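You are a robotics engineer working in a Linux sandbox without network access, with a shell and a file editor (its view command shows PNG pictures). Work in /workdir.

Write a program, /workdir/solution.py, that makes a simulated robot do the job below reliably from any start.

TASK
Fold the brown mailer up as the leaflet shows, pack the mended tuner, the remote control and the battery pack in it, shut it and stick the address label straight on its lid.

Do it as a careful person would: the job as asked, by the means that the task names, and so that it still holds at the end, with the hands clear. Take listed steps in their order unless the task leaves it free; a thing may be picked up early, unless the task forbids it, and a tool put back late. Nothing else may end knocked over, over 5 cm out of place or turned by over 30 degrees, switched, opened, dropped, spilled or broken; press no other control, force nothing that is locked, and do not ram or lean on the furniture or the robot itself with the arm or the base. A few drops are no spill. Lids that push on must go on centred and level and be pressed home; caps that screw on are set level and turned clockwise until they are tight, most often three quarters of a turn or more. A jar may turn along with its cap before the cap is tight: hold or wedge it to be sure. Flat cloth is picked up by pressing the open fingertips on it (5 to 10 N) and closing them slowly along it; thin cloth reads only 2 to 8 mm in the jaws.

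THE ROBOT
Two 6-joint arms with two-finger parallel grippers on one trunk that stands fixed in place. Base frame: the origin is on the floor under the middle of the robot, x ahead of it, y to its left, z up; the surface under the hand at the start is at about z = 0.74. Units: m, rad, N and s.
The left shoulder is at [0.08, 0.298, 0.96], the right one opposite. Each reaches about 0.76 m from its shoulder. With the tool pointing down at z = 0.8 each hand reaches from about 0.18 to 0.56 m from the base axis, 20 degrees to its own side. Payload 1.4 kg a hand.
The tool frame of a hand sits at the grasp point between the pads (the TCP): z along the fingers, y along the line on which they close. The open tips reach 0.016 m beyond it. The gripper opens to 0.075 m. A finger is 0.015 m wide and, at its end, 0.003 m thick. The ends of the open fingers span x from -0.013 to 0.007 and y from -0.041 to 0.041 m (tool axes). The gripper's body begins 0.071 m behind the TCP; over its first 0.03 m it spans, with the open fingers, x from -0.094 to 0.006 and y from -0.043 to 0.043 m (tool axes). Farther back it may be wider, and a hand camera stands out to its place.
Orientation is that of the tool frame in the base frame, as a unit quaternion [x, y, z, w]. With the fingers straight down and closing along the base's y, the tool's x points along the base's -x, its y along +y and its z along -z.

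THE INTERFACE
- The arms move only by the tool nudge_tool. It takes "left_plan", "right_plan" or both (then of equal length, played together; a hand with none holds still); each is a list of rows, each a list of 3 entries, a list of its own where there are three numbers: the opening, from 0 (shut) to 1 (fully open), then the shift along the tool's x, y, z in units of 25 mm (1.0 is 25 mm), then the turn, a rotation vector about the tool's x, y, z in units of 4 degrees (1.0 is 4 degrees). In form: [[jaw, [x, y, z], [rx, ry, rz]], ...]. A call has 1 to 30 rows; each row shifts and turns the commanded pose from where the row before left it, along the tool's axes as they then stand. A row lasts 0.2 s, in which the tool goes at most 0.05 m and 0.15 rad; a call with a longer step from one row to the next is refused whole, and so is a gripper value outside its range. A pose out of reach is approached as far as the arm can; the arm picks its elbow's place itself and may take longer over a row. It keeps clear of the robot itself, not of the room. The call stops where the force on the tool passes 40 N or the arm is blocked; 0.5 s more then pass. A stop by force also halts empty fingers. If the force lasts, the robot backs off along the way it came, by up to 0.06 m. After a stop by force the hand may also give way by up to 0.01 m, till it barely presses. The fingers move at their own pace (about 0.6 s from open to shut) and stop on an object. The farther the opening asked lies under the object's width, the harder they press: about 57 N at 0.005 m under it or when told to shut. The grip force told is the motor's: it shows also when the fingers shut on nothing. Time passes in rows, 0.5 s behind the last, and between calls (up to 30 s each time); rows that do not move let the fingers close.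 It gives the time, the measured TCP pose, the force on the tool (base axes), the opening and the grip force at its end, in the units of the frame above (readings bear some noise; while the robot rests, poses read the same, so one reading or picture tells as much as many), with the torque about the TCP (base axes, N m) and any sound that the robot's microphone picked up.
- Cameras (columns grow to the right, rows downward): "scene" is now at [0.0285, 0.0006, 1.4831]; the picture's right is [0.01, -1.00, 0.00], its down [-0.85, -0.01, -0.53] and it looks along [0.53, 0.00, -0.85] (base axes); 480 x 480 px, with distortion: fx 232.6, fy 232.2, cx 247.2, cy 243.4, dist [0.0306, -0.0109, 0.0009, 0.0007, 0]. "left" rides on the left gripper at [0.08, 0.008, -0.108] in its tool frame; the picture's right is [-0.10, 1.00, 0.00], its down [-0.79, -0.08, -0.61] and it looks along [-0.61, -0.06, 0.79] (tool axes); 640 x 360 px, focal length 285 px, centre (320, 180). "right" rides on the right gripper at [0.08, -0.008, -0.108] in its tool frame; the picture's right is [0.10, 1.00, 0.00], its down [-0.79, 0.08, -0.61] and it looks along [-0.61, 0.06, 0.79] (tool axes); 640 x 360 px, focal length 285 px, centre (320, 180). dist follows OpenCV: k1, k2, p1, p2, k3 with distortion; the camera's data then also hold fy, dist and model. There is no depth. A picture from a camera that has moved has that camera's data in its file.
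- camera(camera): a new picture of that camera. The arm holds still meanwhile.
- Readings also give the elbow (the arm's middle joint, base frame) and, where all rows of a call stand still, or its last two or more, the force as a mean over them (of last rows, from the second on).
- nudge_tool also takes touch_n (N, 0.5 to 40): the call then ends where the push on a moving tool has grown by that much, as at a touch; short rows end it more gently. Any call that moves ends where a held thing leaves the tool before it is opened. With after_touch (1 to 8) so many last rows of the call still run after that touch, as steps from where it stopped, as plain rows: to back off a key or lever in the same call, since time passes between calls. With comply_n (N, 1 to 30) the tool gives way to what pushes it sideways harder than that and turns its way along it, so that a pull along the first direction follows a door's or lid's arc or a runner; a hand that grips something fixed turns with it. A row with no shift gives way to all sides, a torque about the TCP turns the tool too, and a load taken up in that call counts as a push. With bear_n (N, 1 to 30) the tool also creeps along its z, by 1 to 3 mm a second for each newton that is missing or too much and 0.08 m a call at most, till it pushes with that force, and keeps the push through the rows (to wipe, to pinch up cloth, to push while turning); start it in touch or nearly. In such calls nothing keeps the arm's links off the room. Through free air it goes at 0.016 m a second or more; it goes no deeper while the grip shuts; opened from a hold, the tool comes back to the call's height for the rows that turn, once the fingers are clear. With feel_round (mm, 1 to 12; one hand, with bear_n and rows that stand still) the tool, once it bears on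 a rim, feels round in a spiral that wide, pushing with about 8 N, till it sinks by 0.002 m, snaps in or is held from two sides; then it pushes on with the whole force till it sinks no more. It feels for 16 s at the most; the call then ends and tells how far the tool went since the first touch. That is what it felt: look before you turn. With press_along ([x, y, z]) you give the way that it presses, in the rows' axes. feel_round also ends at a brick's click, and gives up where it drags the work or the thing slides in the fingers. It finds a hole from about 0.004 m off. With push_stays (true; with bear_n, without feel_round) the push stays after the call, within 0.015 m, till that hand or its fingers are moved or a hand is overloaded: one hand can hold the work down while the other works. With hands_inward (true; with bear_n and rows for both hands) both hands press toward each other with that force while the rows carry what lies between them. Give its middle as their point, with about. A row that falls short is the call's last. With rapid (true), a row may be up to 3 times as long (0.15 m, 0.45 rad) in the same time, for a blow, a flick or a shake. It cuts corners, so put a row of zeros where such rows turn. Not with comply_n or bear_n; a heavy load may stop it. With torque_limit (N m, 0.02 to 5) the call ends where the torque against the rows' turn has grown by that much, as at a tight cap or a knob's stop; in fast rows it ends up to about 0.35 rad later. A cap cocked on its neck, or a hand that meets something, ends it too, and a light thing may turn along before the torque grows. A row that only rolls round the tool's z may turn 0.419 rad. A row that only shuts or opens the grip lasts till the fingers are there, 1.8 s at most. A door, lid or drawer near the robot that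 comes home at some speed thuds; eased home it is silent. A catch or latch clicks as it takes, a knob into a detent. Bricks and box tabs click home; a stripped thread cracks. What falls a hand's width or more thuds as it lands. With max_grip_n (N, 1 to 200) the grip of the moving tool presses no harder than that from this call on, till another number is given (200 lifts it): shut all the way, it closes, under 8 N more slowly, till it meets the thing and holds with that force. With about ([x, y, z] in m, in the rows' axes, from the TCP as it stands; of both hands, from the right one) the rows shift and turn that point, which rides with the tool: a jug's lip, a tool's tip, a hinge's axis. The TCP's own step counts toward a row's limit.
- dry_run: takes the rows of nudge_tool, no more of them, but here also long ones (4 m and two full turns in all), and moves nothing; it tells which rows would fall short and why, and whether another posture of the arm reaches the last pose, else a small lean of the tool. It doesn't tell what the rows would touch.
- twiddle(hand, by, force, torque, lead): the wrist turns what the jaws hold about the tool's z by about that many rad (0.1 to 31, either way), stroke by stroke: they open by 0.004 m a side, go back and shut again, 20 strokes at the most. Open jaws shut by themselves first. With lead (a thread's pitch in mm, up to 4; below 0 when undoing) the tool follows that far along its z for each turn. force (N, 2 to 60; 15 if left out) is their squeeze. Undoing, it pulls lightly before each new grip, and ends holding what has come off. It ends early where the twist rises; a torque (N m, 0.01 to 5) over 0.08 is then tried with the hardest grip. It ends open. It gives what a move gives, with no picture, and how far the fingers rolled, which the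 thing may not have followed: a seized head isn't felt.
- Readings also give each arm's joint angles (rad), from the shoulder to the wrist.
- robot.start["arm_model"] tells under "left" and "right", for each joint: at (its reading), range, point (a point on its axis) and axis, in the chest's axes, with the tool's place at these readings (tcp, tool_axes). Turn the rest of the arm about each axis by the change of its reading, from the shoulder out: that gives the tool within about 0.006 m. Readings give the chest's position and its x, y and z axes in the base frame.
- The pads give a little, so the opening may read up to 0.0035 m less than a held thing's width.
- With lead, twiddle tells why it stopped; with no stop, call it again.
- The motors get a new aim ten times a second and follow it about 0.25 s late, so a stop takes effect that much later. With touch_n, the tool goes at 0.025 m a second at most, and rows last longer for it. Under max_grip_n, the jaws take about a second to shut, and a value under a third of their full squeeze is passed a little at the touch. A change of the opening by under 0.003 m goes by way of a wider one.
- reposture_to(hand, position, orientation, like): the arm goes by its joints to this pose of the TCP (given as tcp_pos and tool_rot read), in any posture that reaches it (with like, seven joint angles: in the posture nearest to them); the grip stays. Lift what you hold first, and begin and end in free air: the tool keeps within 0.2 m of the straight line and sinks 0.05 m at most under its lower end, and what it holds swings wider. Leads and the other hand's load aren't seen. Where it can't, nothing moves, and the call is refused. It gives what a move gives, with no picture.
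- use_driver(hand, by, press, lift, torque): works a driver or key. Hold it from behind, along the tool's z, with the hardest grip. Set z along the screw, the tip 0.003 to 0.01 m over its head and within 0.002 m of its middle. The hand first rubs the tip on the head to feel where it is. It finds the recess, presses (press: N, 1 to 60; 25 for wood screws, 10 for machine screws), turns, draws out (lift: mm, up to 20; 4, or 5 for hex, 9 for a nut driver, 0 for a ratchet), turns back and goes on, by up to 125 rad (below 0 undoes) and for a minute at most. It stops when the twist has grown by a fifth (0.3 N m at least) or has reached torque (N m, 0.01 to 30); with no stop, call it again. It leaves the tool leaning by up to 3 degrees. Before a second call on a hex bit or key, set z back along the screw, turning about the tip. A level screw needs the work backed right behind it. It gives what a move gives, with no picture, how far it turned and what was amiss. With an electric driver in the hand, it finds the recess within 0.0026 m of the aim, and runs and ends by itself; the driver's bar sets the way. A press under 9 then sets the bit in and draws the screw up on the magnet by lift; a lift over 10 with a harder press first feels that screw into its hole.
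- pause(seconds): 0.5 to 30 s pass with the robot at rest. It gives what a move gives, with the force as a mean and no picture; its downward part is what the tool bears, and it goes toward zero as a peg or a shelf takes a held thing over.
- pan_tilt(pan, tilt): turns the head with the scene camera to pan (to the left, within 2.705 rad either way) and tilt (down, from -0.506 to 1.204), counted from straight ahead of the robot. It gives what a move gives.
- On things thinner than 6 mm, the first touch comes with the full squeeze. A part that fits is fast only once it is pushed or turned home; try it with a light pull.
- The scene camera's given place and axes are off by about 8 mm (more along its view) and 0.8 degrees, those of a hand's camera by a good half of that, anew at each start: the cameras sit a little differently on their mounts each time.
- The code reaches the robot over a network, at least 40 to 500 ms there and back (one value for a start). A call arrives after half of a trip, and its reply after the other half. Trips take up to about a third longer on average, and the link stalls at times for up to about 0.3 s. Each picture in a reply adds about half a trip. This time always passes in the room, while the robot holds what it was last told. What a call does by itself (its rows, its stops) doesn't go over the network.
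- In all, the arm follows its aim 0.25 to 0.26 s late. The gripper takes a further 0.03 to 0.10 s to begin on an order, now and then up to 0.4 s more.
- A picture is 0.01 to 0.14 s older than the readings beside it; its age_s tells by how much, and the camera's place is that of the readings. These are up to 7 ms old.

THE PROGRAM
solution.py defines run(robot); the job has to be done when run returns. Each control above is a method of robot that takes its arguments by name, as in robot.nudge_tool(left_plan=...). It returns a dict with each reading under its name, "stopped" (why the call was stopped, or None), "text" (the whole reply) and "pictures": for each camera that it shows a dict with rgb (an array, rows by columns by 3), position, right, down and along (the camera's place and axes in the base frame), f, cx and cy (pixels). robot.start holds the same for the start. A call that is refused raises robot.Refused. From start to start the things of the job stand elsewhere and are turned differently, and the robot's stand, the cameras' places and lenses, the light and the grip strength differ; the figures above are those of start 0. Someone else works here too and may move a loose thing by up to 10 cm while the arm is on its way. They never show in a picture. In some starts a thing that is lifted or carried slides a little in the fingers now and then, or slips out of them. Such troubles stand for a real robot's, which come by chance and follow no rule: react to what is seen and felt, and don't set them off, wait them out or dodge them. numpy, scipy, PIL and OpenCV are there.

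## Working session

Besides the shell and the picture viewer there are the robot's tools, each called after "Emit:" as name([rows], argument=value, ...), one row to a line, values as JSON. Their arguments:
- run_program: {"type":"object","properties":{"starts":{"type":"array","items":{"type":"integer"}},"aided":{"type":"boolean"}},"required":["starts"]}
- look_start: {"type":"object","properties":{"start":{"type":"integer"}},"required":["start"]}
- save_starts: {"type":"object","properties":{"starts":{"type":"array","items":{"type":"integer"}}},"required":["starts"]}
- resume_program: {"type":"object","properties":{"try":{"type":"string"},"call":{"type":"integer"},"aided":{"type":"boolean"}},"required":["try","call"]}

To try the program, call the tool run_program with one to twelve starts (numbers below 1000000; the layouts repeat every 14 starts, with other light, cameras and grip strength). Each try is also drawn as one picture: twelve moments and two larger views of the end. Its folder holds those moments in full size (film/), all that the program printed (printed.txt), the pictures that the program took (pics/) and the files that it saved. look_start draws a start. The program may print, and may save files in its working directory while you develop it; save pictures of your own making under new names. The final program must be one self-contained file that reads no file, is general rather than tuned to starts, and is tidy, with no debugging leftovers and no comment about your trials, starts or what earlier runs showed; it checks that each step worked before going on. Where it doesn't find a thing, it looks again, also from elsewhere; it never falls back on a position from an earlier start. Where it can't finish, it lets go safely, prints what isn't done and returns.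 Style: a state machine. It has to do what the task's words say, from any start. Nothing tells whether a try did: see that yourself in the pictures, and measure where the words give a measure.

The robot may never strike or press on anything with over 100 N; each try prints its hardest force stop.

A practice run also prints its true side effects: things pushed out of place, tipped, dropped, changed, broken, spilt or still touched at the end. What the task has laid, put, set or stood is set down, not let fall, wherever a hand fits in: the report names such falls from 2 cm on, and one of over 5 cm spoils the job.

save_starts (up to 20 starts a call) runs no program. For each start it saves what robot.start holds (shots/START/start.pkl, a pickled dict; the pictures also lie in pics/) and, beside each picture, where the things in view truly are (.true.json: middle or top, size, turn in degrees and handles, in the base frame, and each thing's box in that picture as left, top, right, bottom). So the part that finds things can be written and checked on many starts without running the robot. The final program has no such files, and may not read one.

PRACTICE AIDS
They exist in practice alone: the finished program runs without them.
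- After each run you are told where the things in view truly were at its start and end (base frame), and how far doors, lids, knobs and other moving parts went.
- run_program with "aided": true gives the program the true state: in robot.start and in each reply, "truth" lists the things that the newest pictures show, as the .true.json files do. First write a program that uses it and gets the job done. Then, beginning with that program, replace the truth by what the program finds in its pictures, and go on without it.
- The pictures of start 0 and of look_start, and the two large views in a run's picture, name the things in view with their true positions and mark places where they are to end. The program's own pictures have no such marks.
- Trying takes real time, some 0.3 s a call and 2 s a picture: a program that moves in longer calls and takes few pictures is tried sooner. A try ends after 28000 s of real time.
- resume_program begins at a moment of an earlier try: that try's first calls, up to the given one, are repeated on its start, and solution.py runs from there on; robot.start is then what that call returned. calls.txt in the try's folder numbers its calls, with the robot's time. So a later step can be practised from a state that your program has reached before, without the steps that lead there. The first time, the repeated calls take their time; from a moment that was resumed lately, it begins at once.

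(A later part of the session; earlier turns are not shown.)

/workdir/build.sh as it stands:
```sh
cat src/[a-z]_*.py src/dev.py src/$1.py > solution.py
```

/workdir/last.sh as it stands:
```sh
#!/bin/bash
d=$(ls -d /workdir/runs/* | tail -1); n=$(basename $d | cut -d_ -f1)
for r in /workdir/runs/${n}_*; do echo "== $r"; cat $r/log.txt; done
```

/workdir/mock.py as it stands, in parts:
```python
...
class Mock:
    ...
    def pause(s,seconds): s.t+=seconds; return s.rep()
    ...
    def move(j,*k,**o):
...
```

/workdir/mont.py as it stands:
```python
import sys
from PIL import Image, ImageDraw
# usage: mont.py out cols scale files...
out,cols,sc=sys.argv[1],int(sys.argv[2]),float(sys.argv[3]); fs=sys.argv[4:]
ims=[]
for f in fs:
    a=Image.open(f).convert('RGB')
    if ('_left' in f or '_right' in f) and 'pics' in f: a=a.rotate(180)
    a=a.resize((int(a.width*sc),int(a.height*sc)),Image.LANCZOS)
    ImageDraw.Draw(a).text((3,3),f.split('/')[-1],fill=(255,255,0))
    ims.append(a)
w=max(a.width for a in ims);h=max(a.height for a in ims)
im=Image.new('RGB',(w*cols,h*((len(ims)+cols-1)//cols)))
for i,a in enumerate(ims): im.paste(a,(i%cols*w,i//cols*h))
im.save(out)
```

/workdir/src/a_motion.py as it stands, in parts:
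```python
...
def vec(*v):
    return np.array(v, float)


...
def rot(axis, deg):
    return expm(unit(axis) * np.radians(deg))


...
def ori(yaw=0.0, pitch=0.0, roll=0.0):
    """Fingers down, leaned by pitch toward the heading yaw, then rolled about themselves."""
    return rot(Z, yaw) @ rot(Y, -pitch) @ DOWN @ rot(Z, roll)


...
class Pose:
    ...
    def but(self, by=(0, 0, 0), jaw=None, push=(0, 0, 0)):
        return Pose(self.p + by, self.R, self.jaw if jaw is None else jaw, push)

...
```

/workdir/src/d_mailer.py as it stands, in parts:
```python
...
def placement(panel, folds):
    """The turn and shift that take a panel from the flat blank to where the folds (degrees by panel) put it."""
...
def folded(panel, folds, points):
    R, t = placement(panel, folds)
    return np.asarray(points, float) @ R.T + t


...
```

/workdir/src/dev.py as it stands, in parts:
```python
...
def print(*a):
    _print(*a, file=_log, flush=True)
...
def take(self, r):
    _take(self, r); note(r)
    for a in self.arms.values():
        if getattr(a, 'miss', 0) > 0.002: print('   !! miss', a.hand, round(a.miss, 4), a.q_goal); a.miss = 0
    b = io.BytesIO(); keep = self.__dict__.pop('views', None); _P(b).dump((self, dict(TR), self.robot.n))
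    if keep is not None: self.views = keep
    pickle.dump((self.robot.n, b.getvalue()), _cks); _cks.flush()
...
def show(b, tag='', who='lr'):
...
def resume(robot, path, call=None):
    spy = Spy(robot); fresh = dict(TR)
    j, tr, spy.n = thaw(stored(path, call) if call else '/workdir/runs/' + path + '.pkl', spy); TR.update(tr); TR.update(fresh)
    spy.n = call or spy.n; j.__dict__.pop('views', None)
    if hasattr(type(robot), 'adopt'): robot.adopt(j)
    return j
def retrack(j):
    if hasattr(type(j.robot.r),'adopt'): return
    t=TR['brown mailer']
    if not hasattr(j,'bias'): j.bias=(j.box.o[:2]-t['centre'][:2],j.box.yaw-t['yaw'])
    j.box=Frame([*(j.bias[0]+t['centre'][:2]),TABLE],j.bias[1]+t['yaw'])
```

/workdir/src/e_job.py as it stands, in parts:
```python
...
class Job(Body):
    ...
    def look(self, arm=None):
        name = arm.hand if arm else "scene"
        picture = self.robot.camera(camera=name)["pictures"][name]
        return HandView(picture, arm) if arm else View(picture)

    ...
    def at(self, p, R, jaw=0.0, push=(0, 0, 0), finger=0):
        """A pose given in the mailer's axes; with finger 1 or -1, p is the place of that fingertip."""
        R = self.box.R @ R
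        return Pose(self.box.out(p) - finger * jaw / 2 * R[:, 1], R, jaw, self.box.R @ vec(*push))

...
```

```bash
cd /workdir && cat src/exp27.py; cat runs/045_start12/log.txt; grep -h "over\|held\|off" runs/037_start12/log.txt; python3 - <<'E'
import json
T=json.load(open('shots/12/pics/000_scene.true.json'))
print([k for k in T]); 
for t in T['things']: print(t)
E
cat runs/046_start12/printed.txt | tail -30
```

```text
def side(s,lean,pitch): return rot(X,-s*lean)@ori(0,pitch)
def wing(j,A,th,lid,ph,al,jaw=0.0,push=(0,0,0),out=0.0,extra=(0,0,0)):
    s=A.side;out-=0.014
    P=j.on(('wing',s),{'back':th,'lid':lid,('wing',s):ph},(0.192+out*sind(al),s*(0.134+out*cosd(al)),0.0015),ori(-s*(90+al),90,-s*90),jaw,push)
    P.push=P.push+j.box.R@vec(*extra);return P
def run(robot):
    j=resume(robot,'037_start12',74)
    L,R=j.left,j.right;retrack(j)
    j.move({L:L.goal.but(push=(-0.5,0,-3.5)),R:wing(j,R,136,0,0,30)})
    j.move({R:R.goal.but(jaw=0.04)},rest=4,max_grip_n=200)
    def behind(th,load=1.0,off=0.0):
        f={'back':th}
        return j.at(folded('back',f,(0.064+0.105,-0.06,-0.005-off)),side(-1,55,0),0,load*vec(0,0,-2.5))
    j.move({R:R.goal.but(-0.05*R.goal.R[:,2])},{R:behind(136,0,0.04).but((0,-0.12,0))},{R:behind(136,0,0.02)},{R:behind(136,0,0.002)});show(j,'on top')
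    j.move({L:wing(j,L,136,0,0,30),R:behind(138,1.3)})
    j.move({L:L.goal.but(jaw=0.04)},rest=4,max_grip_n=200)
    j.move({L:L.goal.but(-0.07*L.goal.R[:,2])});show(j,'left off');retrack(j)
    for th in (150,160,170,176):
        j.move({R:behind(th)},speed=0.05);show(j,f'{th}','r')
    j.look(L)
    j.move(*[{R:behind(th,l)} for th,l in ((160,0.8),(140,0.6),(120,0.3),(100,0),(85,0))],speed=0.06);show(j,'up','r')
    j.move({R:behind(85,0,0.015)},{R:behind(85,0,0.015).but((0,-0.12,0))});j.look();show(j,'off','');j.look(L)
#78 164s on top: box(459,-17,741) y-2 t0 B=138 Lid=3 lfe=1 lbe=-5 rbe=-5 lw=1 rw=-1 | l(-28,130,77)e(-4,4,-10)r(1,1,1)F(1,1,5) r(-7,-62,76)e(-1,-2,-5)r(0,1,-0)F(5,-1,-2)
#81 168s left off: box(431,-26,741) y-10 t0 B=124 Lid=1 lfe=1 rbe=-1 lw=10 rw=-1 | l(-51,183,105)e(-2,0,-5)r(0,1,0)F(2,-1,-2) r(-7,-66,65)e(3,-6,-11)r(-2,-0,-1)F(4,0,0)
#82 170s 150: box(399,-21,741) y-18 t0 B=135 Lid=1 rbe=-1 lw=10 rw=-1 | r(-20,-62,56)e(4,-2,-3)r(-1,-1,-1)F(5,0,-0)
#83 171s 160: box(399,-21,741) y-18 t0 B=138 Lid=1 rbe=-4 lw=10 rw=-1 | r(-22,-59,51)e(10,1,8)r(2,-1,-1)F(1,-2,8)
#84 172s 170: box(398,-20,741) y-18 t0 B=142 Lid=1 rbe=-9 lw=10 rw=-1 | r(-26,-55,47)e(12,5,21)r(4,-2,0)F(2,-4,13)
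#85 174s 176: box(398,-19,741) y-18 t0 B=144 Lid=1 rbe=-16 lw=10 rw=-1 | r(-28,-52,44)e(12,8,29)r(6,-1,1)F(1,-5,14)
#87 178s up: box(382,-15,741) y-23 t0 B=82 Lid=1 T=-1 lfe=1 rbe=-5 lw=10 rw=-1 | r(81,-60,102)e(1,-0,-4)r(-1,0,-0)F(-6,1,1)
#89 180s off: box(382,-15,741) y-23 t0 B=80 Lid=1 lfe=1 lbe=-5 rbe=-5 lw=10 rw=-1 | 
#74 152s over: box(463,-11,741) y-1 t0 lfe=1 lbe=-2 rbe=-2 lw=2 B~136 | l(-21,131,79)e(-1,10,-8)r(0,1,1)F(2,5,3) r(-23,-130,78)e(-2,-8,-9)r(-0,1,-1)F(1,-5,4)
#75 154s over: box(461,-11,741) y-2 t0 lfe=1 lbe=-10 rbe=-10 lw=-7 rw=-7 | l(-32,131,67)e(6,10,1)r(0,-1,2)F(2,6,4) r(-35,-129,67)e(3,-8,1)r(-0,-1,-1)F(2,-6,4)
#77 170s held: box(461,-11,741) y-2 t0 lfe=1 lbe=-22 rbe=-22 lw=-7 rw=-8 | l(-34,131,64)e(4,10,-2)r(1,-1,2)F(2,6,4) r(-37,-129,64)e(1,-8,-2)r(-0,-1,-1)F(1,-4,4)
#81 178s off: box(467,-12,741) y-1 t0 lbe=-9 rbe=-9 lw=1 | 
['time_s', 'things']
{'name': 'brown mailer', 'centre': [0.362, -0.005, 0.741], 'size': [0.206, 0.128, 0.003], 'yaw': -93.0, 'tilt': 0, 'foot_top_z': [0.74, 0.743], 'box': [194, 276, 257, 320]}
{'name': 'mended tuner', 'centre': [0.496, 0.295, 0.749], 'size': [0.099, 0.054, 0.018], 'yaw': -1.0, 'tilt': 0, 'foot_top_z': [0.74, 0.758], 'box': [126, 265, 144, 291]}
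{'name': 'brown mailer inside', 'top': [0.366, -0.006, 0.743], 'size': [0.162, 0.101], 'yaw': -93.0}
{'name': 'remote control', 'centre': [0.332, 0.303, 0.748], 'size': [0.04, 0.132, 0.016], 'yaw': -89.0, 'tilt': 0, 'foot_top_z': [0.74, 0.756], 'box': [118, 302, 137, 347]}
{'name': 'battery pack', 'centre': [0.663, 0.245, 0.748], 'size': [0.054, 0.026, 0.016], 'yaw': -66.0, 'tilt': 0, 'foot_top_z': [0.74, 0.756], 'box': [152, 233, 160, 243]}
{'name': 'address label', 'centre': [0.358, -0.433, 0.815], 'size': [0.1, 0.1, 0.0], 'yaw': -68.0, 'tilt': 0, 'foot_top_z': [0.814, 0.816], 'box': [327, 252, 344, 276]}
{'name': 'brown mailer left inner wall', 'centre': [0.374, 0.213, 0.741], 'handles': [[0.376, 0.242, 0.741]], 'moves': 'turns', 'axis': [1.0, -0.06, 0.0], 'pivot': [0.372, 0.177, 0.741], 'now': 0.0, 'shut_open': [90.0, 0.0], 'box': [146, 287, 171, 325]}
{'name': 'brown mailer left wall top', 'centre': [0.372, 0.174, 0.741], 'moves': 'turns', 'axis': [1.0, -0.06, 0.0], 'pivot': [0.372, 0.171, 0.741], 'now': 0.0, 'shut_open': [90.0, 0.0], 'box': [169, 286, 173, 322]}
{'name': 'brown mailer right outer wall', 'centre': [0.354, -0.145, 0.741], 'moves': 'turns', 'axis': [-1.0, 0.06, 0.0], 'pivot': [0.356, -0.109, 0.741], 'now': 0.0, 'shut_open': [90.0, 0.0], 'box': [251, 273, 279, 310]}
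{'name': 'brown mailer right front ear', 'centre': [0.256, -0.129, 0.741], 'handles': [[0.258, -0.152, 0.741]], 'moves': 'turns', 'axis': [-1.0, 0.06, 0.0], 'pivot': [0.255, -0.1, 0.741], 'now': -0.0, 'shut_open': [90.0, 0.0], 'box': [256, 309, 278, 332]}
{'name': 'brown mailer left outer wall', 'centre': [0.37, 0.134, 0.741], 'moves': 'turns', 'axis': [1.0, -0.06, 0.0], 'pivot': [0.368, 0.098, 0.741], 'now': 0.0, 'shut_open': [90.0, 0.0], 'box': [171, 283, 194, 323]}
{'name': 'brown mailer right wall top', 'centre': [0.352, -0.185, 0.741], 'moves': 'turns', 'axis': [-1.0, 0.06, 0.0], 'pivot': [0.352, -0.181, 0.741], 'now': 0.0, 'shut_open': [90.0, 0.0], 'box': [271, 274, 280, 306]}
{'name': 'brown mailer front wall', 'centre': [0.262, 0.0, 0.741], 'moves': 'turns', 'axis': [0.06, 1.0, 0.0], 'pivot': [0.298, -0.002, 0.741], 'now': 0.0, 'shut_open': [90.0, 0.0], 'box': [195, 310, 261, 343]}
{'name': 'brown mailer left front ear', 'centre': [0.27, 0.129, 0.741], 'handles': [[0.275, 0.152, 0.741]], 'moves': 'turns', 'axis': [1.0, -0.06, 0.0], 'pivot': [0.266, 0.1, 0.741], 'now': -0.0, 'shut_open': [90.0, 0.0], 'box': [176, 320, 195, 343]}
{'name': 'brown mailer right inner wall', 'centre': [0.35, -0.224, 0.741], 'handles': [[0.348, -0.252, 0.741]], 'moves': 'turns', 'axis': [-1.0, 0.06, 0.0], 'pivot': [0.352, -0.188, 0.741], 'now': 0.0, 'shut_open': [90.0, 0.0], 'box': [273, 271, 301, 306]}
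{'name': 'brown mailer right back ear', 'centre': [0.454, -0.14, 0.741], 'handles': [[0.449, -0.162, 0.741]], 'moves': 'turns', 'axis': [-1.0, 0.06, 0.0], 'pivot': [0.458, -0.111, 0.741], 'now': 0.0, 'shut_open': [90.0, 0.0], 'box': [247, 259, 265, 276]}
```

```bash
cd /workdir && cat > src/exp28.py <<'E'
def side(s,lean,pitch): return rot(X,-s*lean)@ori(0,pitch)
def run(robot):
    j=resume(robot,'046_start12',146)
    L,R=j.left,j.right;retrack(j)
    def roll(al,be,a,b,push=(0,-2,-2),top=100):
        f={('outer',1):al,('top',1):min(be,top),('inner',1):max(be-top,0)}
        Lp=folded(('inner',1),f,(-0.015,0.1833+b,-0.0015));Tp=folded(('outer',1),f,(-0.015,0.1766-a,0))
        d=Tp-Lp;lean=np.degrees(np.arctan2(-d[2],d[1]))
        return j.at((Lp+Tp)/2,side(1,lean,22),np.linalg.norm(d),push)
    j.move({L:roll(90,55,0.02,0.036)},{L:roll(90,88,0.02,0.036,(0,0,-4))},speed=0.04);show(j,'flat')
    for i in range(2):
        j.move({L:roll(70,114,0.015,0.036,(0,1,-4))},speed=0.04);show(j,'out');j.look(R)
        j.move({L:roll(70,104,0.015,0.036,(0,0,-2))},{L:roll(90,82,0.02,0.036,(0,-1,-2))},speed=0.04);show(j,'in')
    for k in ((90,95,0.022,0.04),(90,120,0.026,0.045),(90,150,0.035,0.048),(90,180,0.045,0.045)):
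        j.move({L:roll(*k)},speed=0.04,max_grip_n=40);show(j,f'{k[:2]} w{L.width}');j.look(R)
E
bash build.sh exp28 && python3 mock.py 12
```

```text
time 19 calls 9
```

Emit:
resume_program(try="046_start12", call=146, aided=true)

```text
start 12: the program ran to its end; ended at 340 s after 15 calls; force stops 0; side effects: parcel front is still touched; parcel left side is still touched; parcel left inner is still touched; picture: runs/047_start12/film.png
truly, at the start (base frame, m): brown mailer middle [0.362, -0.005, 0.741], turned -93.0 degrees; mended tuner middle [0.496, 0.295, 0.749], turned -1.0 degrees; brown mailer inside top [0.366, -0.006, 0.743], turned -93.0 degrees; remote control middle [0.332, 0.303, 0.748], turned -89.0 degrees; battery pack middle [0.663, 0.245, 0.748], turned -66.0 degrees; address label middle [0.358, -0.433, 0.815], turned -68.0 degrees; brown mailer left inner wall middle [0.374, 0.213, 0.741], turned to 0.0 degrees (shut 90.0, open 0.0); brown mailer left wall top middle [0.372, 0.174, 0.741], turned to 0.0 degrees (shut 90.0, open 0.0); brown mailer right outer wall middle [0.354, -0.145, 0.741], turned to 0.0 degrees (shut 90.0, open 0.0); brown mailer right front ear middle [0.256, -0.129, 0.741], turned to -0.0 degrees (shut 90.0, open 0.0); brown mailer left outer wall middle [0.37, 0.134, 0.741], turned to 0.0 degrees (shut 90.0, open 0.0); brown mailer right wall top middle [0.352, -0.185, 0.741], turned to 0.0 degrees (shut 90.0, open 0.0); brown mailer front wall middle [0.262, 0.0, 0.741], turned to 0.0 degrees (shut 90.0, open 0.0); brown mailer left front ear middle [0.27, 0.129, 0.741], turned to -0.0 degrees (shut 90.0, open 0.0); brown mailer right inner wall middle [0.35, -0.224, 0.741], turned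 to 0.0 degrees (shut 90.0, open 0.0); brown mailer right back ear middle [0.454, -0.14, 0.741], turned to 0.0 degrees (shut 90.0, open 0.0)
truly, at the end (base frame, m): brown mailer middle [0.446, -0.044, 0.741], turned -93.0 degrees; mended tuner middle [0.493, 0.295, 0.749], turned -2.0 degrees; brown mailer inside top [0.45, -0.044, 0.743], turned -93.0 degrees; remote control middle [0.332, 0.303, 0.748], turned -89.0 degrees; address label middle [0.358, -0.433, 0.815], turned -68.0 degrees; brown mailer left wall top middle [0.452, 0.056, 0.817], turned to 44.2 degrees (shut 90.0, open 0.0); brown mailer left front ear middle [0.417, 0.058, 0.777], turned to 90.0 degrees (shut 90.0, open 0.0); brown mailer left inner wall middle [0.451, 0.04, 0.786], turned to 112.7 degrees (shut 90.0, open 0.0); brown mailer left outer wall middle [0.452, 0.059, 0.778], turned to 90.3 degrees (shut 90.0, open 0.0); brown mailer front wall middle [0.382, -0.04, 0.778], turned to 89.9 degrees (shut 90.0, open 0.0); brown mailer left back ear middle [0.494, 0.053, 0.781], turned to 91.2 degrees (shut 90.0, open 0.0); brown mailer right front ear middle [0.374, -0.169, 0.777], turned to 0.0 degrees (shut 90.0, open 0.0); brown mailer right outer wall middle [0.438, -0.184, 0.742], turned to 0.2 degrees (shut 90.0, open 0.0); brown mailer left lid wing middle [0.539, 0.07, 0.876], turned to 1.0 degrees (shut 90.0, open 0.0); brown mailer back wall middle [0.517, -0.048, 0.778], turned to 79.5 degrees (shut 90.0, open 0.0); brown mailer lid middle [0.532, -0.049, 0.875], turned to 2.6 degrees (shut 90.0, open 0.0)
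truly, parts that move: brown mailer left inner wall turns from 90 (shut) to 0 (open) degrees: 0 at the start, 0 to 112.7 on the way, 112.7 at the end; brown mailer left wall top turns from 90 (shut) to 0 (open) degrees: 0 at the start, 0 to 60.1 on the way, 44.2 at the end; brown mailer right outer wall turns from 90 (shut) to 0 (open) degrees: 0 at the start, 0 to 2 on the way, 0.2 at the end; brown mailer right front ear turns from 90 (shut) to 0 (open) degrees: -0 at the start, -0 to -0 on the way, 0 at the end; brown mailer left outer wall turns from 90 (shut) to 0 (open) degrees: 0 at the start, 0 to 90.5 on the way, 90.3 at the end; brown mailer right wall top turns from 90 (shut) to 0 (open) degrees: 0 at the start, 0 to 0 on the way, -0 at the end; brown mailer front wall turns from 90 (shut) to 0 (open) degrees: 0 at the start, 0 to 90 on the way, 89.9 at the end; brown mailer left front ear turns from 90 (shut) to 0 (open) degrees: -0 at the start, -0 to 101.8 on the way, 90 at the end
```

```bash
cd /workdir && bash last.sh
```

```text
== /workdir/runs/047_start12
#147 325s flat: box(446,-44,741) y-3 t0 F=90 B=77 Lid=3 lfe=90 lbe=97 lo=90 lt=58 li=43 lw=1 | l(-17,87,62)e(-2,4,-5)r(1,1,0)F(-3,4,5) r(-64,-34,51)e(3,-3,2)r(-1,0,-0)F(-3,-1,14)
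#148 327s out: box(446,-44,741) y-3 t0 F=90 B=77 lfe=89 lbe=88 lo=86 lt=58 li=48 lw=1 | l(-17,97,67)e(-2,-8,2)r(-1,1,-1)F(-0,-3,1) r(-64,-35,50)e(3,-4,1)r(-1,1,-1)F(-5,-2,15)
#150 329s in: box(446,-44,741) y-3 t0 F=90 B=78 Lid=3 lfe=90 lbe=94 lo=90 lt=54 li=40 lw=1 | l(-16,83,65)e(-1,0,-4)r(-0,1,-0)F(-4,2,2) r(-64,-35,50)e(3,-3,1)r(-1,1,-1)F(-4,-2,14)
#151 331s out: box(446,-44,741) y-3 t0 F=90 B=78 Lid=3 lfe=89 lbe=88 lo=86 lt=60 li=45 lw=1 | l(-15,98,66)e(-0,-7,2)r(-2,0,-0)F(0,-2,0) r(-64,-35,50)e(3,-3,1)r(-1,1,-1)F(-3,-1,14)
#153 333s in: box(446,-44,741) y-3 t0 F=90 B=78 Lid=3 lfe=90 lbe=95 lo=90 lt=55 li=39 lw=1 | l(-16,83,66)e(-1,-0,-4)r(-0,1,0)F(-4,4,2) r(-63,-34,51)e(3,-3,2)r(-1,1,-1)F(-5,-1,14)
#154 335s (90, 95) w0.0526: box(446,-44,741) y-3 t0 F=90 B=78 Lid=3 lfe=90 lbe=96 lo=90 lt=59 li=46 lw=1 | l(-16,79,61)e(-1,-1,-2)r(-0,1,-0)F(-4,5,3) r(-63,-34,51)e(3,-3,2)r(-1,1,-1)F(-4,-1,15)
#156 337s (90, 120) w0.0493: box(446,-44,741) y-3 t0 F=90 B=79 Lid=3 lfe=90 lbe=94 lo=90 lt=55 li=68 lw=1 | l(-16,78,53)e(-1,-2,1)r(-1,0,-0)F(-5,5,3) r(-64,-34,50)e(3,-3,1)r(-1,1,-1)F(-4,-1,15)
#158 339s (90, 150) w0.0359: box(446,-44,741) y-3 t0 F=90 B=79 Lid=3 lfe=90 lbe=92 lo=90 lt=47 li=101 lw=1 | l(-16,87,47)e(-1,-0,10)r(-1,1,1)F(-6,7,8) r(-64,-34,50)e(3,-3,1)r(-1,1,-1)F(-4,-1,14)
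#160 340s (90, 180) w0.0229: box(446,-44,741) y-3 t0 F=90 B=79 Lid=3 lfe=90 lbe=91 lo=90 lt=44 li=112 lw=1 | l(-17,90,47)e(-2,-9,18)r(-3,0,1)F(-1,1,9) r(-64,-34,50)e(3,-3,1)r(-1,1,-1)F(-2,-2,14)
```

```bash
cd /workdir
cat > src/exp29.py <<'E'
def side(s,lean,pitch): return rot(X,-s*lean)@ori(0,pitch)
def run(robot):
    j=resume(robot,'046_start12',142)
    L,R=j.left,j.right
    def hold(down,tip=0,roll=0,wall=90):
        T=rot(X,roll)@rot(Y,tip);h=vec(0.064,-0.103,0);W=rot(Y,wall-90)
        return j.at(h+T@(vec(-0.064,-0.036,0)+W@vec(0,0,0.049)-h),T@W@ori(90,38),0,(0,0,-down))
    def roll(al,be,a,b,push=(0,-2,-2),top=125,gap=0.0):
        f={('outer',1):al,('top',1):min(be,top),('inner',1):max(be-top,0)}
        Lp=folded(('inner',1),f,(-0.015,0.1833+b,-0.0015));Tp=folded(('outer',1),f,(-0.015,0.1766-a,-gap))
        d=Tp-Lp;lean=np.degrees(np.arctan2(-d[2],d[1]));print('  lean',round(lean),round(np.linalg.norm(d),3))
        return j.at((Lp+Tp)/2,side(1,lean,22),np.linalg.norm(d),push)
    def single(al,lean,r):
        f={('outer',1):al}
        return j.at(folded(('outer',1),f,(-0.02,0.103+r,-0.004)),side(1,lean,22),0,0.14/r*placement(('outer',1),f)[0][:,2])
    def top(al,t,lean,b=0.045,load=1):
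        f={('outer',1):al,('top',1):t}
        return j.at(folded(('inner',1),f,(-0.02,0.1833+b,-0.004)),side(1,lean,22),0,load*0.14/0.052*placement(('inner',1),f)[0][:,2])
    j.move({R:hold(10,wall=92),L:top(8,15,55)},speed=0.05);retrack(j);show(j,'down')
    j.move({R:hold(10,wall=92),L:top(8,50,55)},{L:top(8,85,55)},{L:top(8,118,50)},speed=0.05);show(j,'top')
    j.move({L:top(5,90,55,load=0.3)},{L:top(5,60,55,load=0)},{L:j.at((-0.02,0.205,0.03),side(1,55,20))});retrack(j);show(j,'off')
    j.move({R:hold(1,14,4,72),L:j.at((-0.02,0.2,0.009),side(1,55,20))},speed=0.05);show(j,'lifted')
    j.move({L:j.at((-0.02,0.155,0.011),side(1,60,20))},speed=0.05);show(j,'under')
    j.move({R:hold(10,wall=72),L:single(25,62,0.056)},speed=0.05);retrack(j);show(j,'25')
    j.move({R:hold(10,wall=72),L:single(45,68,0.056)},speed=0.05);show(j,'45')
    j.move({L:roll(52,70,0.018,0.036,(0,-1,1))},speed=0.04);show(j,'52');j.look(R)
    j.move({L:roll(55,112,0.018,0.03,(0,0,-1))},speed=0.04);show(j,'55')
    j.move({R:hold(10),L:roll(65,114,0.018,0.03,(0,0,-1))},speed=0.04);show(j,'65');j.look(R)
    j.move({L:roll(77,108,0.018,0.03,(0,0,-2))},speed=0.04);show(j,'77')
    for k in ((90,95,0.022,0.036),(90,120,0.026,0.045),(90,150,0.035,0.048),(90,180,0.045,0.045)):
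        j.move({L:roll(*k,top=90)},speed=0.04,max_grip_n=40);show(j,f'{k[:2]} w{L.width}');j.look(R)
E
bash build.sh exp29 && python3 mock.py 12
```

```text
time 32 calls 15
```

Emit:
resume_program(try="046_start12", call=142, aided=true)

```text
start 12: the program ran to its end; ended at 343 s after 21 calls; force stops 0; side effects: parcel front is still touched; parcel left side is still touched; parcel left inner is still touched; picture: runs/048_start12/film.png
truly, at the start (base frame, m): brown mailer middle [0.362, -0.005, 0.741], turned -93.0 degrees; mended tuner middle [0.496, 0.295, 0.749], turned -1.0 degrees; brown mailer inside top [0.366, -0.006, 0.743], turned -93.0 degrees; remote control middle [0.332, 0.303, 0.748], turned -89.0 degrees; battery pack middle [0.663, 0.245, 0.748], turned -66.0 degrees; address label middle [0.358, -0.433, 0.815], turned -68.0 degrees; brown mailer left inner wall middle [0.374, 0.213, 0.741], turned to 0.0 degrees (shut 90.0, open 0.0); brown mailer left wall top middle [0.372, 0.174, 0.741], turned to 0.0 degrees (shut 90.0, open 0.0); brown mailer right outer wall middle [0.354, -0.145, 0.741], turned to 0.0 degrees (shut 90.0, open 0.0); brown mailer right front ear middle [0.256, -0.129, 0.741], turned to -0.0 degrees (shut 90.0, open 0.0); brown mailer left outer wall middle [0.37, 0.134, 0.741], turned to 0.0 degrees (shut 90.0, open 0.0); brown mailer right wall top middle [0.352, -0.185, 0.741], turned to 0.0 degrees (shut 90.0, open 0.0); brown mailer front wall middle [0.262, 0.0, 0.741], turned to 0.0 degrees (shut 90.0, open 0.0); brown mailer left front ear middle [0.27, 0.129, 0.741], turned to -0.0 degrees (shut 90.0, open 0.0); brown mailer right inner wall middle [0.35, -0.224, 0.741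], turned to 0.0 degrees (shut 90.0, open 0.0); brown mailer right back ear middle [0.454, -0.14, 0.741], turned to 0.0 degrees (shut 90.0, open 0.0)
truly, at the end (base frame, m): brown mailer middle [0.445, -0.052, 0.741], turned -92.0 degrees; mended tuner middle [0.493, 0.295, 0.749], turned -2.0 degrees; brown mailer inside top [0.449, -0.052, 0.743], turned -92.0 degrees; remote control middle [0.332, 0.303, 0.748], turned -89.0 degrees; address label middle [0.358, -0.433, 0.815], turned -68.0 degrees; brown mailer left wall top middle [0.448, 0.048, 0.816], turned to 70.6 degrees (shut 90.0, open 0.0); brown mailer left inner wall middle [0.448, 0.041, 0.781], turned to 103.2 degrees (shut 90.0, open 0.0); brown mailer left outer wall middle [0.449, 0.051, 0.778], turned to 90.3 degrees (shut 90.0, open 0.0); brown mailer front wall middle [0.381, -0.05, 0.778], turned to 89.8 degrees (shut 90.0, open 0.0); brown mailer left back ear middle [0.487, 0.047, 0.779], turned to 89.9 degrees (shut 90.0, open 0.0); brown mailer right front ear middle [0.377, -0.179, 0.777], turned to 0.1 degrees (shut 90.0, open 0.0); brown mailer left lid wing middle [0.522, 0.065, 0.877], turned to 1.0 degrees (shut 90.0, open 0.0); brown mailer right outer wall middle [0.44, -0.192, 0.742], turned to 0.5 degrees (shut 90.0, open 0.0); brown mailer back wall middle [0.512, -0.054, 0.778], turned to 84.9 degrees (shut 90.0, open 0.0); brown mailer lid middle [0.518, -0.054, 0.877], turned to 2.6 degrees (shut 90.0, open 0.0); brown mailer right back ear middle [0.512, -0.183, 0.776], turned to -8.3 degrees (shut 90.0, open 0.0)
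truly, parts that move: brown mailer left inner wall turns from 90 (shut) to 0 (open) degrees: 0 at the start, 0 to 103.2 on the way, 103.2 at the end; brown mailer left wall top turns from 90 (shut) to 0 (open) degrees: 0 at the start, 0 to 103.4 on the way, 70.6 at the end; brown mailer right outer wall turns from 90 (shut) to 0 (open) degrees: 0 at the start, 0 to 2 on the way, 0.5 at the end; brown mailer right front ear turns from 90 (shut) to 0 (open) degrees: -0 at the start, -0 to 0.2 on the way, 0.1 at the end; brown mailer left outer wall turns from 90 (shut) to 0 (open) degrees: 0 at the start, 0 to 90.9 on the way, 90.3 at the end; brown mailer right wall top turns from 90 (shut) to 0 (open) degrees: 0 at the start, 0 to 0.2 on the way, 0.2 at the end; brown mailer front wall turns from 90 (shut) to 0 (open) degrees: 0 at the start, 0 to 90.5 on the way, 89.8 at the end; brown mailer left front ear turns from 90 (shut) to 0 (open) degrees: -0 at the start, -0 to 110.5 on the way, 89.9 at the end
```

```bash
cd /workdir && bash last.sh | grep -v "^  lean"
```

```text
== /workdir/runs/048_start12
#143 314s down: box(440,-38,741) y-1 t0 F=90 B=80 lfe=73 lbe=77 rbe=-8 lo=7 lt=12 li=11 | l(-23,236,31)e(3,-4,5)r(-1,-1,-1)F(3,2,-4) r(-63,-34,50)e(1,-12,1)r(-2,0,-1)F(-5,-7,16)
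#144 317s top: box(441,-42,741) y-1 t0 F=90 B=80 lfe=73 lbe=77 lo=9 lt=103 li=11 lw=1 | l(-21,149,54)e(-1,-1,-2)r(0,0,-0)F(-2,3,-3) r(-62,-39,50)e(0,-3,1)r(-2,-1,1)F(2,2,9)
#145 319s off: box(441,-42,741) y-1 t0 F=90 B=80 lfe=73 lbe=77 rbe=-8 lo=1 lt=51 li=1 | l(-23,208,25)e(-2,-1,-5)r(0,1,0)F(-3,-1,1) r(-63,-35,50)e(0,-3,1)r(-2,-1,1)F(2,3,9)
#146 321s lifted: box(441,-54,758) y-2 t10 F=76 B=79 lfe=73 lbe=77 rbe=-8 lt=51 li=1 ro=2 | l(-19,199,8)e(1,-1,-1)r(-0,0,0)F(-2,0,3) r(-65,-48,78)e(-2,-6,-6)r(-2,1,-0)F(5,2,1)
#147 322s under: box(441,-54,758) y-2 t10 F=76 B=79 lfe=73 lbe=77 rbe=-8 lt=51 li=1 ro=2 | l(-22,156,6)e(-2,1,-5)r(0,1,0)F(1,1,2) r(-66,-48,78)e(-2,-6,-7)r(-2,1,-0)F(3,1,-0)
#148 324s 25: box(444,-51,742) y-2 t0 F=71 B=79 lfe=73 lbe=77 lo=24 lt=49 li=1 lw=1 | l(-21,164,21)e(5,-0,1)r(0,-1,0)F(4,0,-4) r(-81,-35,47)e(1,-7,1)r(-0,-0,-1)F(-6,-6,24)
#149 326s 45: box(445,-51,742) y-2 t0 F=70 B=79 lfe=73 lbe=77 lo=42 lt=49 lw=1 | l(-18,147,36)e(2,0,-1)r(-0,-0,0)F(-2,3,1) r(-81,-36,48)e(-2,0,1)r(-0,-0,0)F(-1,3,10)
#150 328s 52: box(445,-51,742) y-2 t0 F=70 B=77 lfe=76 lbe=79 lo=58 lt=58 li=1 lw=1 | l(-16,133,70)e(-1,-0,-1)r(-0,0,0)F(1,2,1) r(-80,-36,48)e(-1,-0,1)r(-0,-0,0)F(-0,2,8)
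#152 331s 55: box(445,-52,741) y-2 t0 F=70 B=76 lfe=78 lbe=80 lo=60 lt=90 li=6 lw=1 | l(-13,122,67)e(2,-1,8)r(-1,-0,-0)F(-3,1,1) r(-81,-37,47)e(-2,-1,1)r(-0,-0,0)F(-1,2,9)
#153 333s 65: box(445,-52,741) y-2 t0 F=89 B=76 lfe=88 lbe=101 lo=71 lt=91 li=6 lw=1 | l(-13,110,70)e(2,-3,8)r(-2,-0,-0)F(-2,2,1) r(-63,-36,50)e(1,0,1)r(-0,0,0)F(-4,-2,14)
#155 335s 77: box(445,-52,741) y-2 t0 F=90 B=78 Lid=3 lfe=89 lbe=118 lo=79 lt=90 li=6 lw=1 | l(-13,99,71)e(2,-0,7)r(-0,-0,0)F(-2,2,2) r(-62,-36,50)e(2,-0,1)r(-0,0,0)F(-3,-0,13)
#156 337s (90, 95) w0.0495: box(445,-52,741) y-2 t0 F=90 B=85 Lid=3 lfe=90 lbe=118 lo=90 lt=88 li=6 lw=1 | l(-13,81,65)e(2,-2,1)r(-1,-0,0)F(-4,4,4) r(-62,-36,50)e(2,-0,1)r(-0,0,0)F(-5,0,14)
#158 339s (90, 120) w0.0493: box(445,-52,741) y-2 t0 F=90 B=86 Lid=3 lfe=92 lbe=118 lo=90 lt=83 li=14 lw=1 | l(-11,77,70)e(4,-3,18)r(-1,-0,-0)F(-5,7,11) r(-62,-36,50)e(2,-0,1)r(-0,1,0)F(-3,-1,14)
#160 341s (90, 150) w0.0378: box(445,-52,741) y-2 t0 F=90 B=84 Lid=3 lfe=110 lbe=106 lo=91 lt=18 li=101 lw=1 | l(-11,81,68)e(4,-6,31)r(-2,-0,-0)F(-6,7,16) r(-62,-36,50)e(2,-0,1)r(-0,1,0)F(-2,-0,13)
#162 343s (90, 180) w0.0114: box(445,-52,741) y-2 t0 F=90 B=85 Lid=3 lfe=90 lbe=90 lo=90 lt=71 li=102 lw=1 | l(-12,93,53)e(3,-6,22)r(-1,-1,-0)F(-1,1,11) r(-62,-36,50)e(2,-0,1)r(-0,1,0)F(-2,-2,13)
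```

```bash
cd /workdir && cat > src/exp30.py <<'E'
def side(s,lean,pitch): return rot(X,-s*lean)@ori(0,pitch)
def run(robot):
    j=resume(robot,'048_start12',162)
    L,R=j.left,j.right;retrack(j)
    def P(z,jaw,push=(0,0,0),u=0): return j.at((u,0.099,z),side(1,0,22),jaw,push)
    j.move({L:P(0.045,0.018,u=-0.012)},speed=0.04,rest=3);show(j,f'loose {L.width}')
    j.move({L:P(0.02,0.018)},speed=0.03);show(j,f'low {L.width}')
    j.move({L:P(0.02,0.0)},rest=4,max_grip_n=15);show(j,f'shut {L.width}');j.look(R)
    j.move({L:P(0.02,0.0)},rest=4,max_grip_n=200);show(j,f'hard {L.width}');j.look(R)
    j.move({L:P(0.02,0.025)},rest=4);show(j,f'open {L.width}');j.look(R)
E
bash build.sh exp30 && python3 mock.py 12
```

```text
time 10 calls 5
```

Emit:
resume_program(try="048_start12", call=162, aided=true)

```text
start 12: the program ran to its end; ended at 352 s after 8 calls; force stops 0; side effects: parcel front is still touched; parcel left inner is still touched; picture: runs/049_start12/film.png
truly, at the start (base frame, m): brown mailer middle [0.362, -0.005, 0.741], turned -93.0 degrees; mended tuner middle [0.496, 0.295, 0.749], turned -1.0 degrees; brown mailer inside top [0.366, -0.006, 0.743], turned -93.0 degrees; remote control middle [0.332, 0.303, 0.748], turned -89.0 degrees; battery pack middle [0.663, 0.245, 0.748], turned -66.0 degrees; address label middle [0.358, -0.433, 0.815], turned -68.0 degrees; brown mailer left inner wall middle [0.374, 0.213, 0.741], turned to 0.0 degrees (shut 90.0, open 0.0); brown mailer left wall top middle [0.372, 0.174, 0.741], turned to 0.0 degrees (shut 90.0, open 0.0); brown mailer right outer wall middle [0.354, -0.145, 0.741], turned to 0.0 degrees (shut 90.0, open 0.0); brown mailer right front ear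 middle [0.256, -0.129, 0.741], turned to -0.0 degrees (shut 90.0, open 0.0); brown mailer left outer wall middle [0.37, 0.134, 0.741], turned to 0.0 degrees (shut 90.0, open 0.0); brown mailer right wall top middle [0.352, -0.185, 0.741], turned to 0.0 degrees (shut 90.0, open 0.0); brown mailer front wall middle [0.262, 0.0, 0.741], turned to 0.0 degrees (shut 90.0, open 0.0); brown mailer left front ear middle [0.27, 0.129, 0.741], turned to -0.0 degrees (shut 90.0, open 0.0); brown mailer right inner wall middle [0.35, -0.224, 0.741], turned to 0.0 degrees (shut 90.0, open 0.0); brown mailer right back ear middle [0.454, -0.14, 0.741], turned to 0.0 degrees (shut 90.0, open 0.0)
truly, at the end (base frame, m): brown mailer middle [0.445, -0.052, 0.741], turned -92.0 degrees; mended tuner middle [0.493, 0.295, 0.749], turned -2.0 degrees; brown mailer inside top [0.449, -0.052, 0.743], turned -92.0 degrees; remote control middle [0.332, 0.303, 0.748], turned -89.0 degrees; address label middle [0.358, -0.433, 0.815], turned -68.0 degrees; brown mailer left outer wall middle [0.449, 0.051, 0.778], turned to 89.4 degrees (shut 90.0, open 0.0); brown mailer left inner wall middle [0.449, 0.04, 0.781], turned to 96.9 degrees (shut 90.0, open 0.0); brown mailer left front ear middle [0.414, 0.049, 0.777], turned to 89.5 degrees (shut 90.0, open 0.0); brown mailer left back ear middle [0.487, 0.046, 0.779], turned to 89.5 degrees (shut 90.0, open 0.0); brown mailer front wall middle [0.381, -0.05, 0.778], turned to 90.0 degrees (shut 90.0, open 0.0); brown mailer right front ear middle [0.377, -0.179, 0.777], turned to 0.1 degrees (shut 90.0, open 0.0); brown mailer back wall middle [0.513, -0.055, 0.778], turned to 84.8 degrees (shut 90.0, open 0.0); brown mailer right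 outer wall middle [0.44, -0.192, 0.742], turned to 0.4 degrees (shut 90.0, open 0.0); brown mailer left lid wing middle [0.523, 0.064, 0.877], turned to 1.0 degrees (shut 90.0, open 0.0); brown mailer lid middle [0.519, -0.055, 0.877], turned to 2.6 degrees (shut 90.0, open 0.0); brown mailer right back ear middle [0.512, -0.183, 0.776], turned to -8.3 degrees (shut 90.0, open 0.0)
truly, parts that move: brown mailer left inner wall turns from 90 (shut) to 0 (open) degrees: 0 at the start, 0 to 111.5 on the way, 96.9 at the end; brown mailer left wall top turns from 90 (shut) to 0 (open) degrees: 0 at the start, 0 to 103.4 on the way, 74.8 at the end; brown mailer right outer wall turns from 90 (shut) to 0 (open) degrees: 0 at the start, 0 to 2 on the way, 0.4 at the end; brown mailer right front ear turns from 90 (shut) to 0 (open) degrees: -0 at the start, -0 to 0.2 on the way, 0.1 at the end; brown mailer left outer wall turns from 90 (shut) to 0 (open) degrees: 0 at the start, 0 to 90.9 on the way, 89.4 at the end; brown mailer right wall top turns from 90 (shut) to 0 (open) degrees: 0 at the start, 0 to 0 on the way, -0 at the end; brown mailer front wall turns from 90 (shut) to 0 (open) degrees: 0 at the start, 0 to 90.5 on the way, 90 at the end; brown mailer left front ear turns from 90 (shut) to 0 (open) degrees: -0 at the start, -0 to 110.5 on the way, 89.5 at the end
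```

```bash
cd /workdir && bash last.sh; python3 mont.py v/a.png 2 1 $(ls runs/049_start12/pics/*right.png | tail -2)
```

```text
== /workdir/runs/049_start12
#163 344s loose 0.0176: box(445,-52,741) y-2 t0 F=90 B=85 lfe=90 lbe=89 lo=89 lt=73 li=88 lw=1 | l(-11,95,57)e(1,-4,12)r(-1,-1,-0)F(-5,2,-2) r(-63,-35,50)e(2,0,1)r(-0,1,0)F(-1,-0,12)
#164 346s low 0.0178: box(445,-52,741) y-2 t0 F=90 B=85 lfe=90 lbe=90 lo=89 lt=77 li=94 lw=1 | l(-0,94,29)e(-0,-5,9)r(-1,-0,-0)F(-5,2,6) r(-63,-35,50)e(2,0,1)r(-0,1,0)F(-3,-1,14)
#165 348s shut 0.0158: box(445,-52,741) y-2 t0 F=90 B=85 lfe=90 lbe=90 lo=90 lt=73 li=99 lw=1 | l(0,95,28)e(0,-4,8)r(-1,-0,-0)F(-4,-0,9) r(-63,-35,50)e(2,0,1)r(-0,1,0)F(-3,-1,13)
#167 350s hard 0.0084: box(445,-52,741) y-2 t0 F=90 B=85 lfe=90 lbe=90 lo=90 lt=68 li=112 lw=1 | l(1,98,28)e(1,-1,8)r(-0,-0,0)F(-3,-0,10) r(-63,-35,50)e(2,0,1)r(-0,1,0)F(-2,-1,14)
#169 352s open 0.0255: box(445,-52,741) y-2 t0 F=90 B=85 lfe=90 lbe=90 lo=89 lt=75 li=97 lw=1 | l(2,97,18)e(2,-2,-2)r(-0,-0,-0)F(-1,-1,3) r(-63,-35,50)e(2,0,1)r(-0,1,0)F(-2,-1,13)
```

View /workdir/v/a.png

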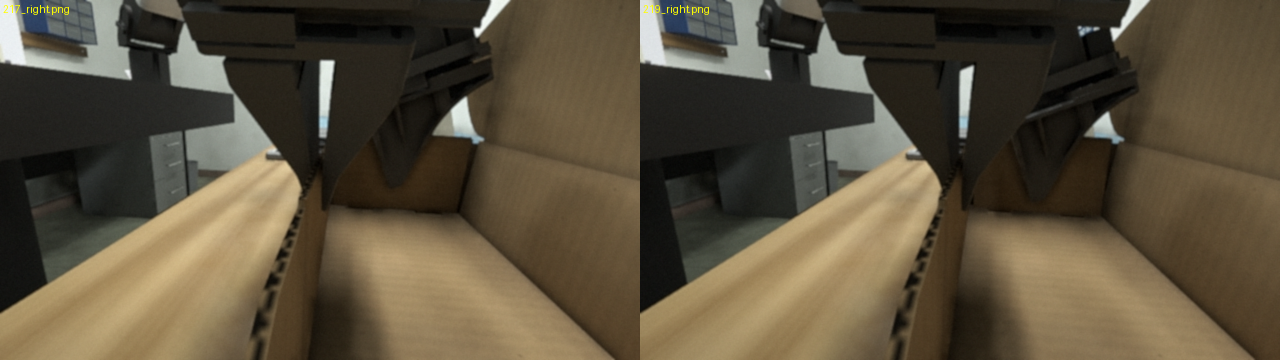

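```bash
cd /workdir
cat > src/exp31.py <<'E'
def side(s,lean,pitch): return rot(X,-s*lean)@ori(0,pitch)
def run(robot):
    j=resume(robot,'044_start12',136)
    L,R=j.left,j.right;retrack(j)
    def P(u,z,jaw,push=(0,0,0),v=0.1005): return j.at((u,v,z),side(1,0,40),jaw,push)
    j.move({L:j.at((-0.02,0.22,0.1),side(1,30,30),0.05)},{L:P(0.0,0.1,0.05,v=0.11)},{L:P(0.026,0.024,0.05,v=0.11)});show(j,'over');j.look(R)
    j.move({L:P(0.026,0.024,0.0)},rest=6,max_grip_n=6,speed=0.03);show(j,f'light {L.width}');j.look(R)
    j.move({L:P(0.01,0.008,0.0,(-2,0,-4))},speed=0.03);show(j,f'pulled {L.width}');j.look(R)
    j.move({L:P(0.01,0.008,0.0,(0,0,-6))},rest=4,max_grip_n=200);show(j,f'hard {L.width}')
    j.move({R:R.goal.but(jaw=0.05)},rest=5,max_grip_n=200);show(j,f'free {L.width}');j.look(R)
    j.take(j.robot.pause(seconds=20));j.look();show(j,'later')
E
bash build.sh exp31 && python3 mock.py 12
```

```text
time 33 calls 5
```

Emit:
resume_program(try="044_start12", call=136, aided=true)

```text
start 12: the program ran to its end; ended at 332 s after 11 calls; force stops 0; side effects: parcel left back ear is still touched; parcel left front ear is still touched; picture: runs/050_start12/film.png
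truly, at the start (base frame, m): brown mailer middle [0.362, -0.005, 0.741], turned -93.0 degrees; mended tuner middle [0.496, 0.295, 0.749], turned -1.0 degrees; brown mailer inside top [0.366, -0.006, 0.743], turned -93.0 degrees; remote control middle [0.332, 0.303, 0.748], turned -89.0 degrees; battery pack middle [0.663, 0.245, 0.748], turned -66.0 degrees; address label middle [0.358, -0.433, 0.815], turned -68.0 degrees; brown mailer left inner wall middle [0.374, 0.213, 0.741], turned to 0.0 degrees (shut 90.0, open 0.0); brown mailer left wall top middle [0.372, 0.174, 0.741], turned to 0.0 degrees (shut 90.0, open 0.0); brown mailer right outer wall middle [0.354, -0.145, 0.741], turned to 0.0 degrees (shut 90.0, open 0.0); brown mailer right front ear middle [0.256, -0.129, 0.741], turned to -0.0 degrees (shut 90.0, open 0.0); brown mailer left outer wall middle [0.37, 0.134, 0.741], turned to 0.0 degrees (shut 90.0, open 0.0); brown mailer right wall top middle [0.352, -0.185, 0.741], turned to 0.0 degrees (shut 90.0, open 0.0); brown mailer front wall middle [0.262, 0.0, 0.741], turned to 0.0 degrees (shut 90.0, open 0.0); brown mailer left front ear middle [0.27, 0.129, 0.741], turned to -0.0 degrees (shut 90.0, open 0.0); brown mailer right inner wall middle [0.35, -0.224, 0.741], turned to 0.0 degrees (shut 90.0, open 0.0); brown mailer right back ear middle [0.454, -0.14, 0.741], turned to 0.0 degrees (shut 90.0, open 0.0)
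truly, at the end (base frame, m): brown mailer middle [0.437, -0.023, 0.742], turned -90.0 degrees; mended tuner middle [0.496, 0.295, 0.749], turned -1.0 degrees; brown mailer inside top [0.441, -0.023, 0.743], turned -90.0 degrees; remote control middle [0.332, 0.303, 0.748], turned -89.0 degrees; battery pack middle [0.663, 0.245, 0.748], turned -66.0 degrees; address label middle [0.358, -0.433, 0.815], turned -68.0 degrees; brown mailer left back ear middle [0.482, 0.077, 0.783], turned to 89.7 degrees (shut 90.0, open 0.0); brown mailer left front ear middle [0.402, 0.077, 0.777], turned to 89.8 degrees (shut 90.0, open 0.0); brown mailer left outer wall middle [0.437, 0.117, 0.742], turned to 0.4 degrees (shut 90.0, open 0.0); brown mailer front wall middle [0.373, -0.023, 0.778], turned to 90.0 degrees (shut 90.0, open 0.0); brown mailer left wall top middle [0.437, 0.157, 0.742], turned to 0.0 degrees (shut 90.0, open 0.0); brown mailer right front ear middle [0.373, -0.152, 0.777], turned to 0.0 degrees (shut 90.0, open 0.0); brown mailer back wall middle [0.51, -0.023, 0.777], turned to 76.0 degrees (shut 90.0, open 0.0); brown mailer left inner wall middle [0.437, 0.196, 0.742], turned to -0.0 degrees (shut 90.0, open 0.0); brown mailer right outer wall middle [0.437, -0.163, 0.742], turned to 0.0 degrees (shut 90.0, open 0.0); brown mailer left lid wing middle [0.531, 0.096, 0.874], turned to 1.0 degrees (shut 90.0, open 0.0)
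truly, parts that move: brown mailer left inner wall turns from 90 (shut) to 0 (open) degrees: 0 at the start, 0 to 0 on the way, -0 at the end; brown mailer left wall top turns from 90 (shut) to 0 (open) degrees: 0 at the start, 0 to 0 on the way, 0 at the end; brown mailer right outer wall turns from 90 (shut) to 0 (open) degrees: 0 at the start, 0 to 0 on the way, 0 at the end; brown mailer right front ear turns from 90 (shut) to 0 (open) degrees: -0 at the start, -0 to -0 on the way, 0 at the end; brown mailer left outer wall turns from 90 (shut) to 0 (open) degrees: 0 at the start, 0 to 0.5 on the way, 0.4 at the end; brown mailer right wall top turns from 90 (shut) to 0 (open) degrees: 0 at the start, 0 to 0 on the way, -0 at the end; brown mailer front wall turns from 90 (shut) to 0 (open) degrees: 0 at the start, 0 to 90 on the way, 90 at the end; brown mailer left front ear turns from 90 (shut) to 0 (open) degrees: -0 at the start, -0 to 101.8 on the way, 89.8 at the end
```

```bash
cd /workdir && bash last.sh; python3 mont.py v/a.png 2 0.8 $(ls runs/050_start12/pics/*right.png | tail -4)
```

```text
== /workdir/runs/050_start12
#137 302s over: box(438,-23,741) y0 t0 F=90 B=69 lfe=73 lbe=77 lw=1 | l(24,110,19)e(-2,0,-5)r(0,1,-0)F(-3,2,1) r(-63,-35,51)e(3,1,2)r(0,0,0)F(-3,0,10)
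#139 304s light 0.0191: box(438,-23,741) y0 t0 F=90 B=69 lfe=76 lbe=78 lw=1 | l(28,103,22)e(2,2,-2)r(0,0,0)F(-2,3,2) r(-62,-34,51)e(4,2,2)r(0,0,0)F(-5,-1,10)
#141 307s pulled 0.0029: box(438,-22,742) y0 t0 F=90 B=76 lfe=89 lbe=90 lw=1 | l(19,100,15)e(9,-1,7)r(-0,-1,0)F(4,-0,13) r(-62,-34,51)e(4,2,2)r(0,0,0)F(-4,-1,10)
#143 309s hard 0.0022: box(438,-22,742) y0 t0 F=90 B=76 lfe=89 lbe=90 lw=1 | l(20,100,15)e(10,-0,7)r(-0,-1,0)F(2,2,15) r(-63,-34,51)e(3,2,2)r(0,0,0)F(-5,-0,10)
#144 311s free 0.0022: box(438,-22,742) y0 t0 F=90 B=76 lfe=89 lbe=90 lw=1 | l(19,100,15)e(9,-1,7)r(-0,-1,0)F(1,1,15) r(-60,-35,50)e(6,1,1)r(-0,-1,0)F(0,1,-2)
#147 332s later: box(437,-23,742) y0 t0 F=90 B=76 lfe=90 lbe=90 lw=1 | l(19,99,15)e(9,-2,7)r(-0,-1,0)F(3,0,14) r(-57,-34,52)e(9,2,3)r(0,-1,0)F(2,1,-2)
```

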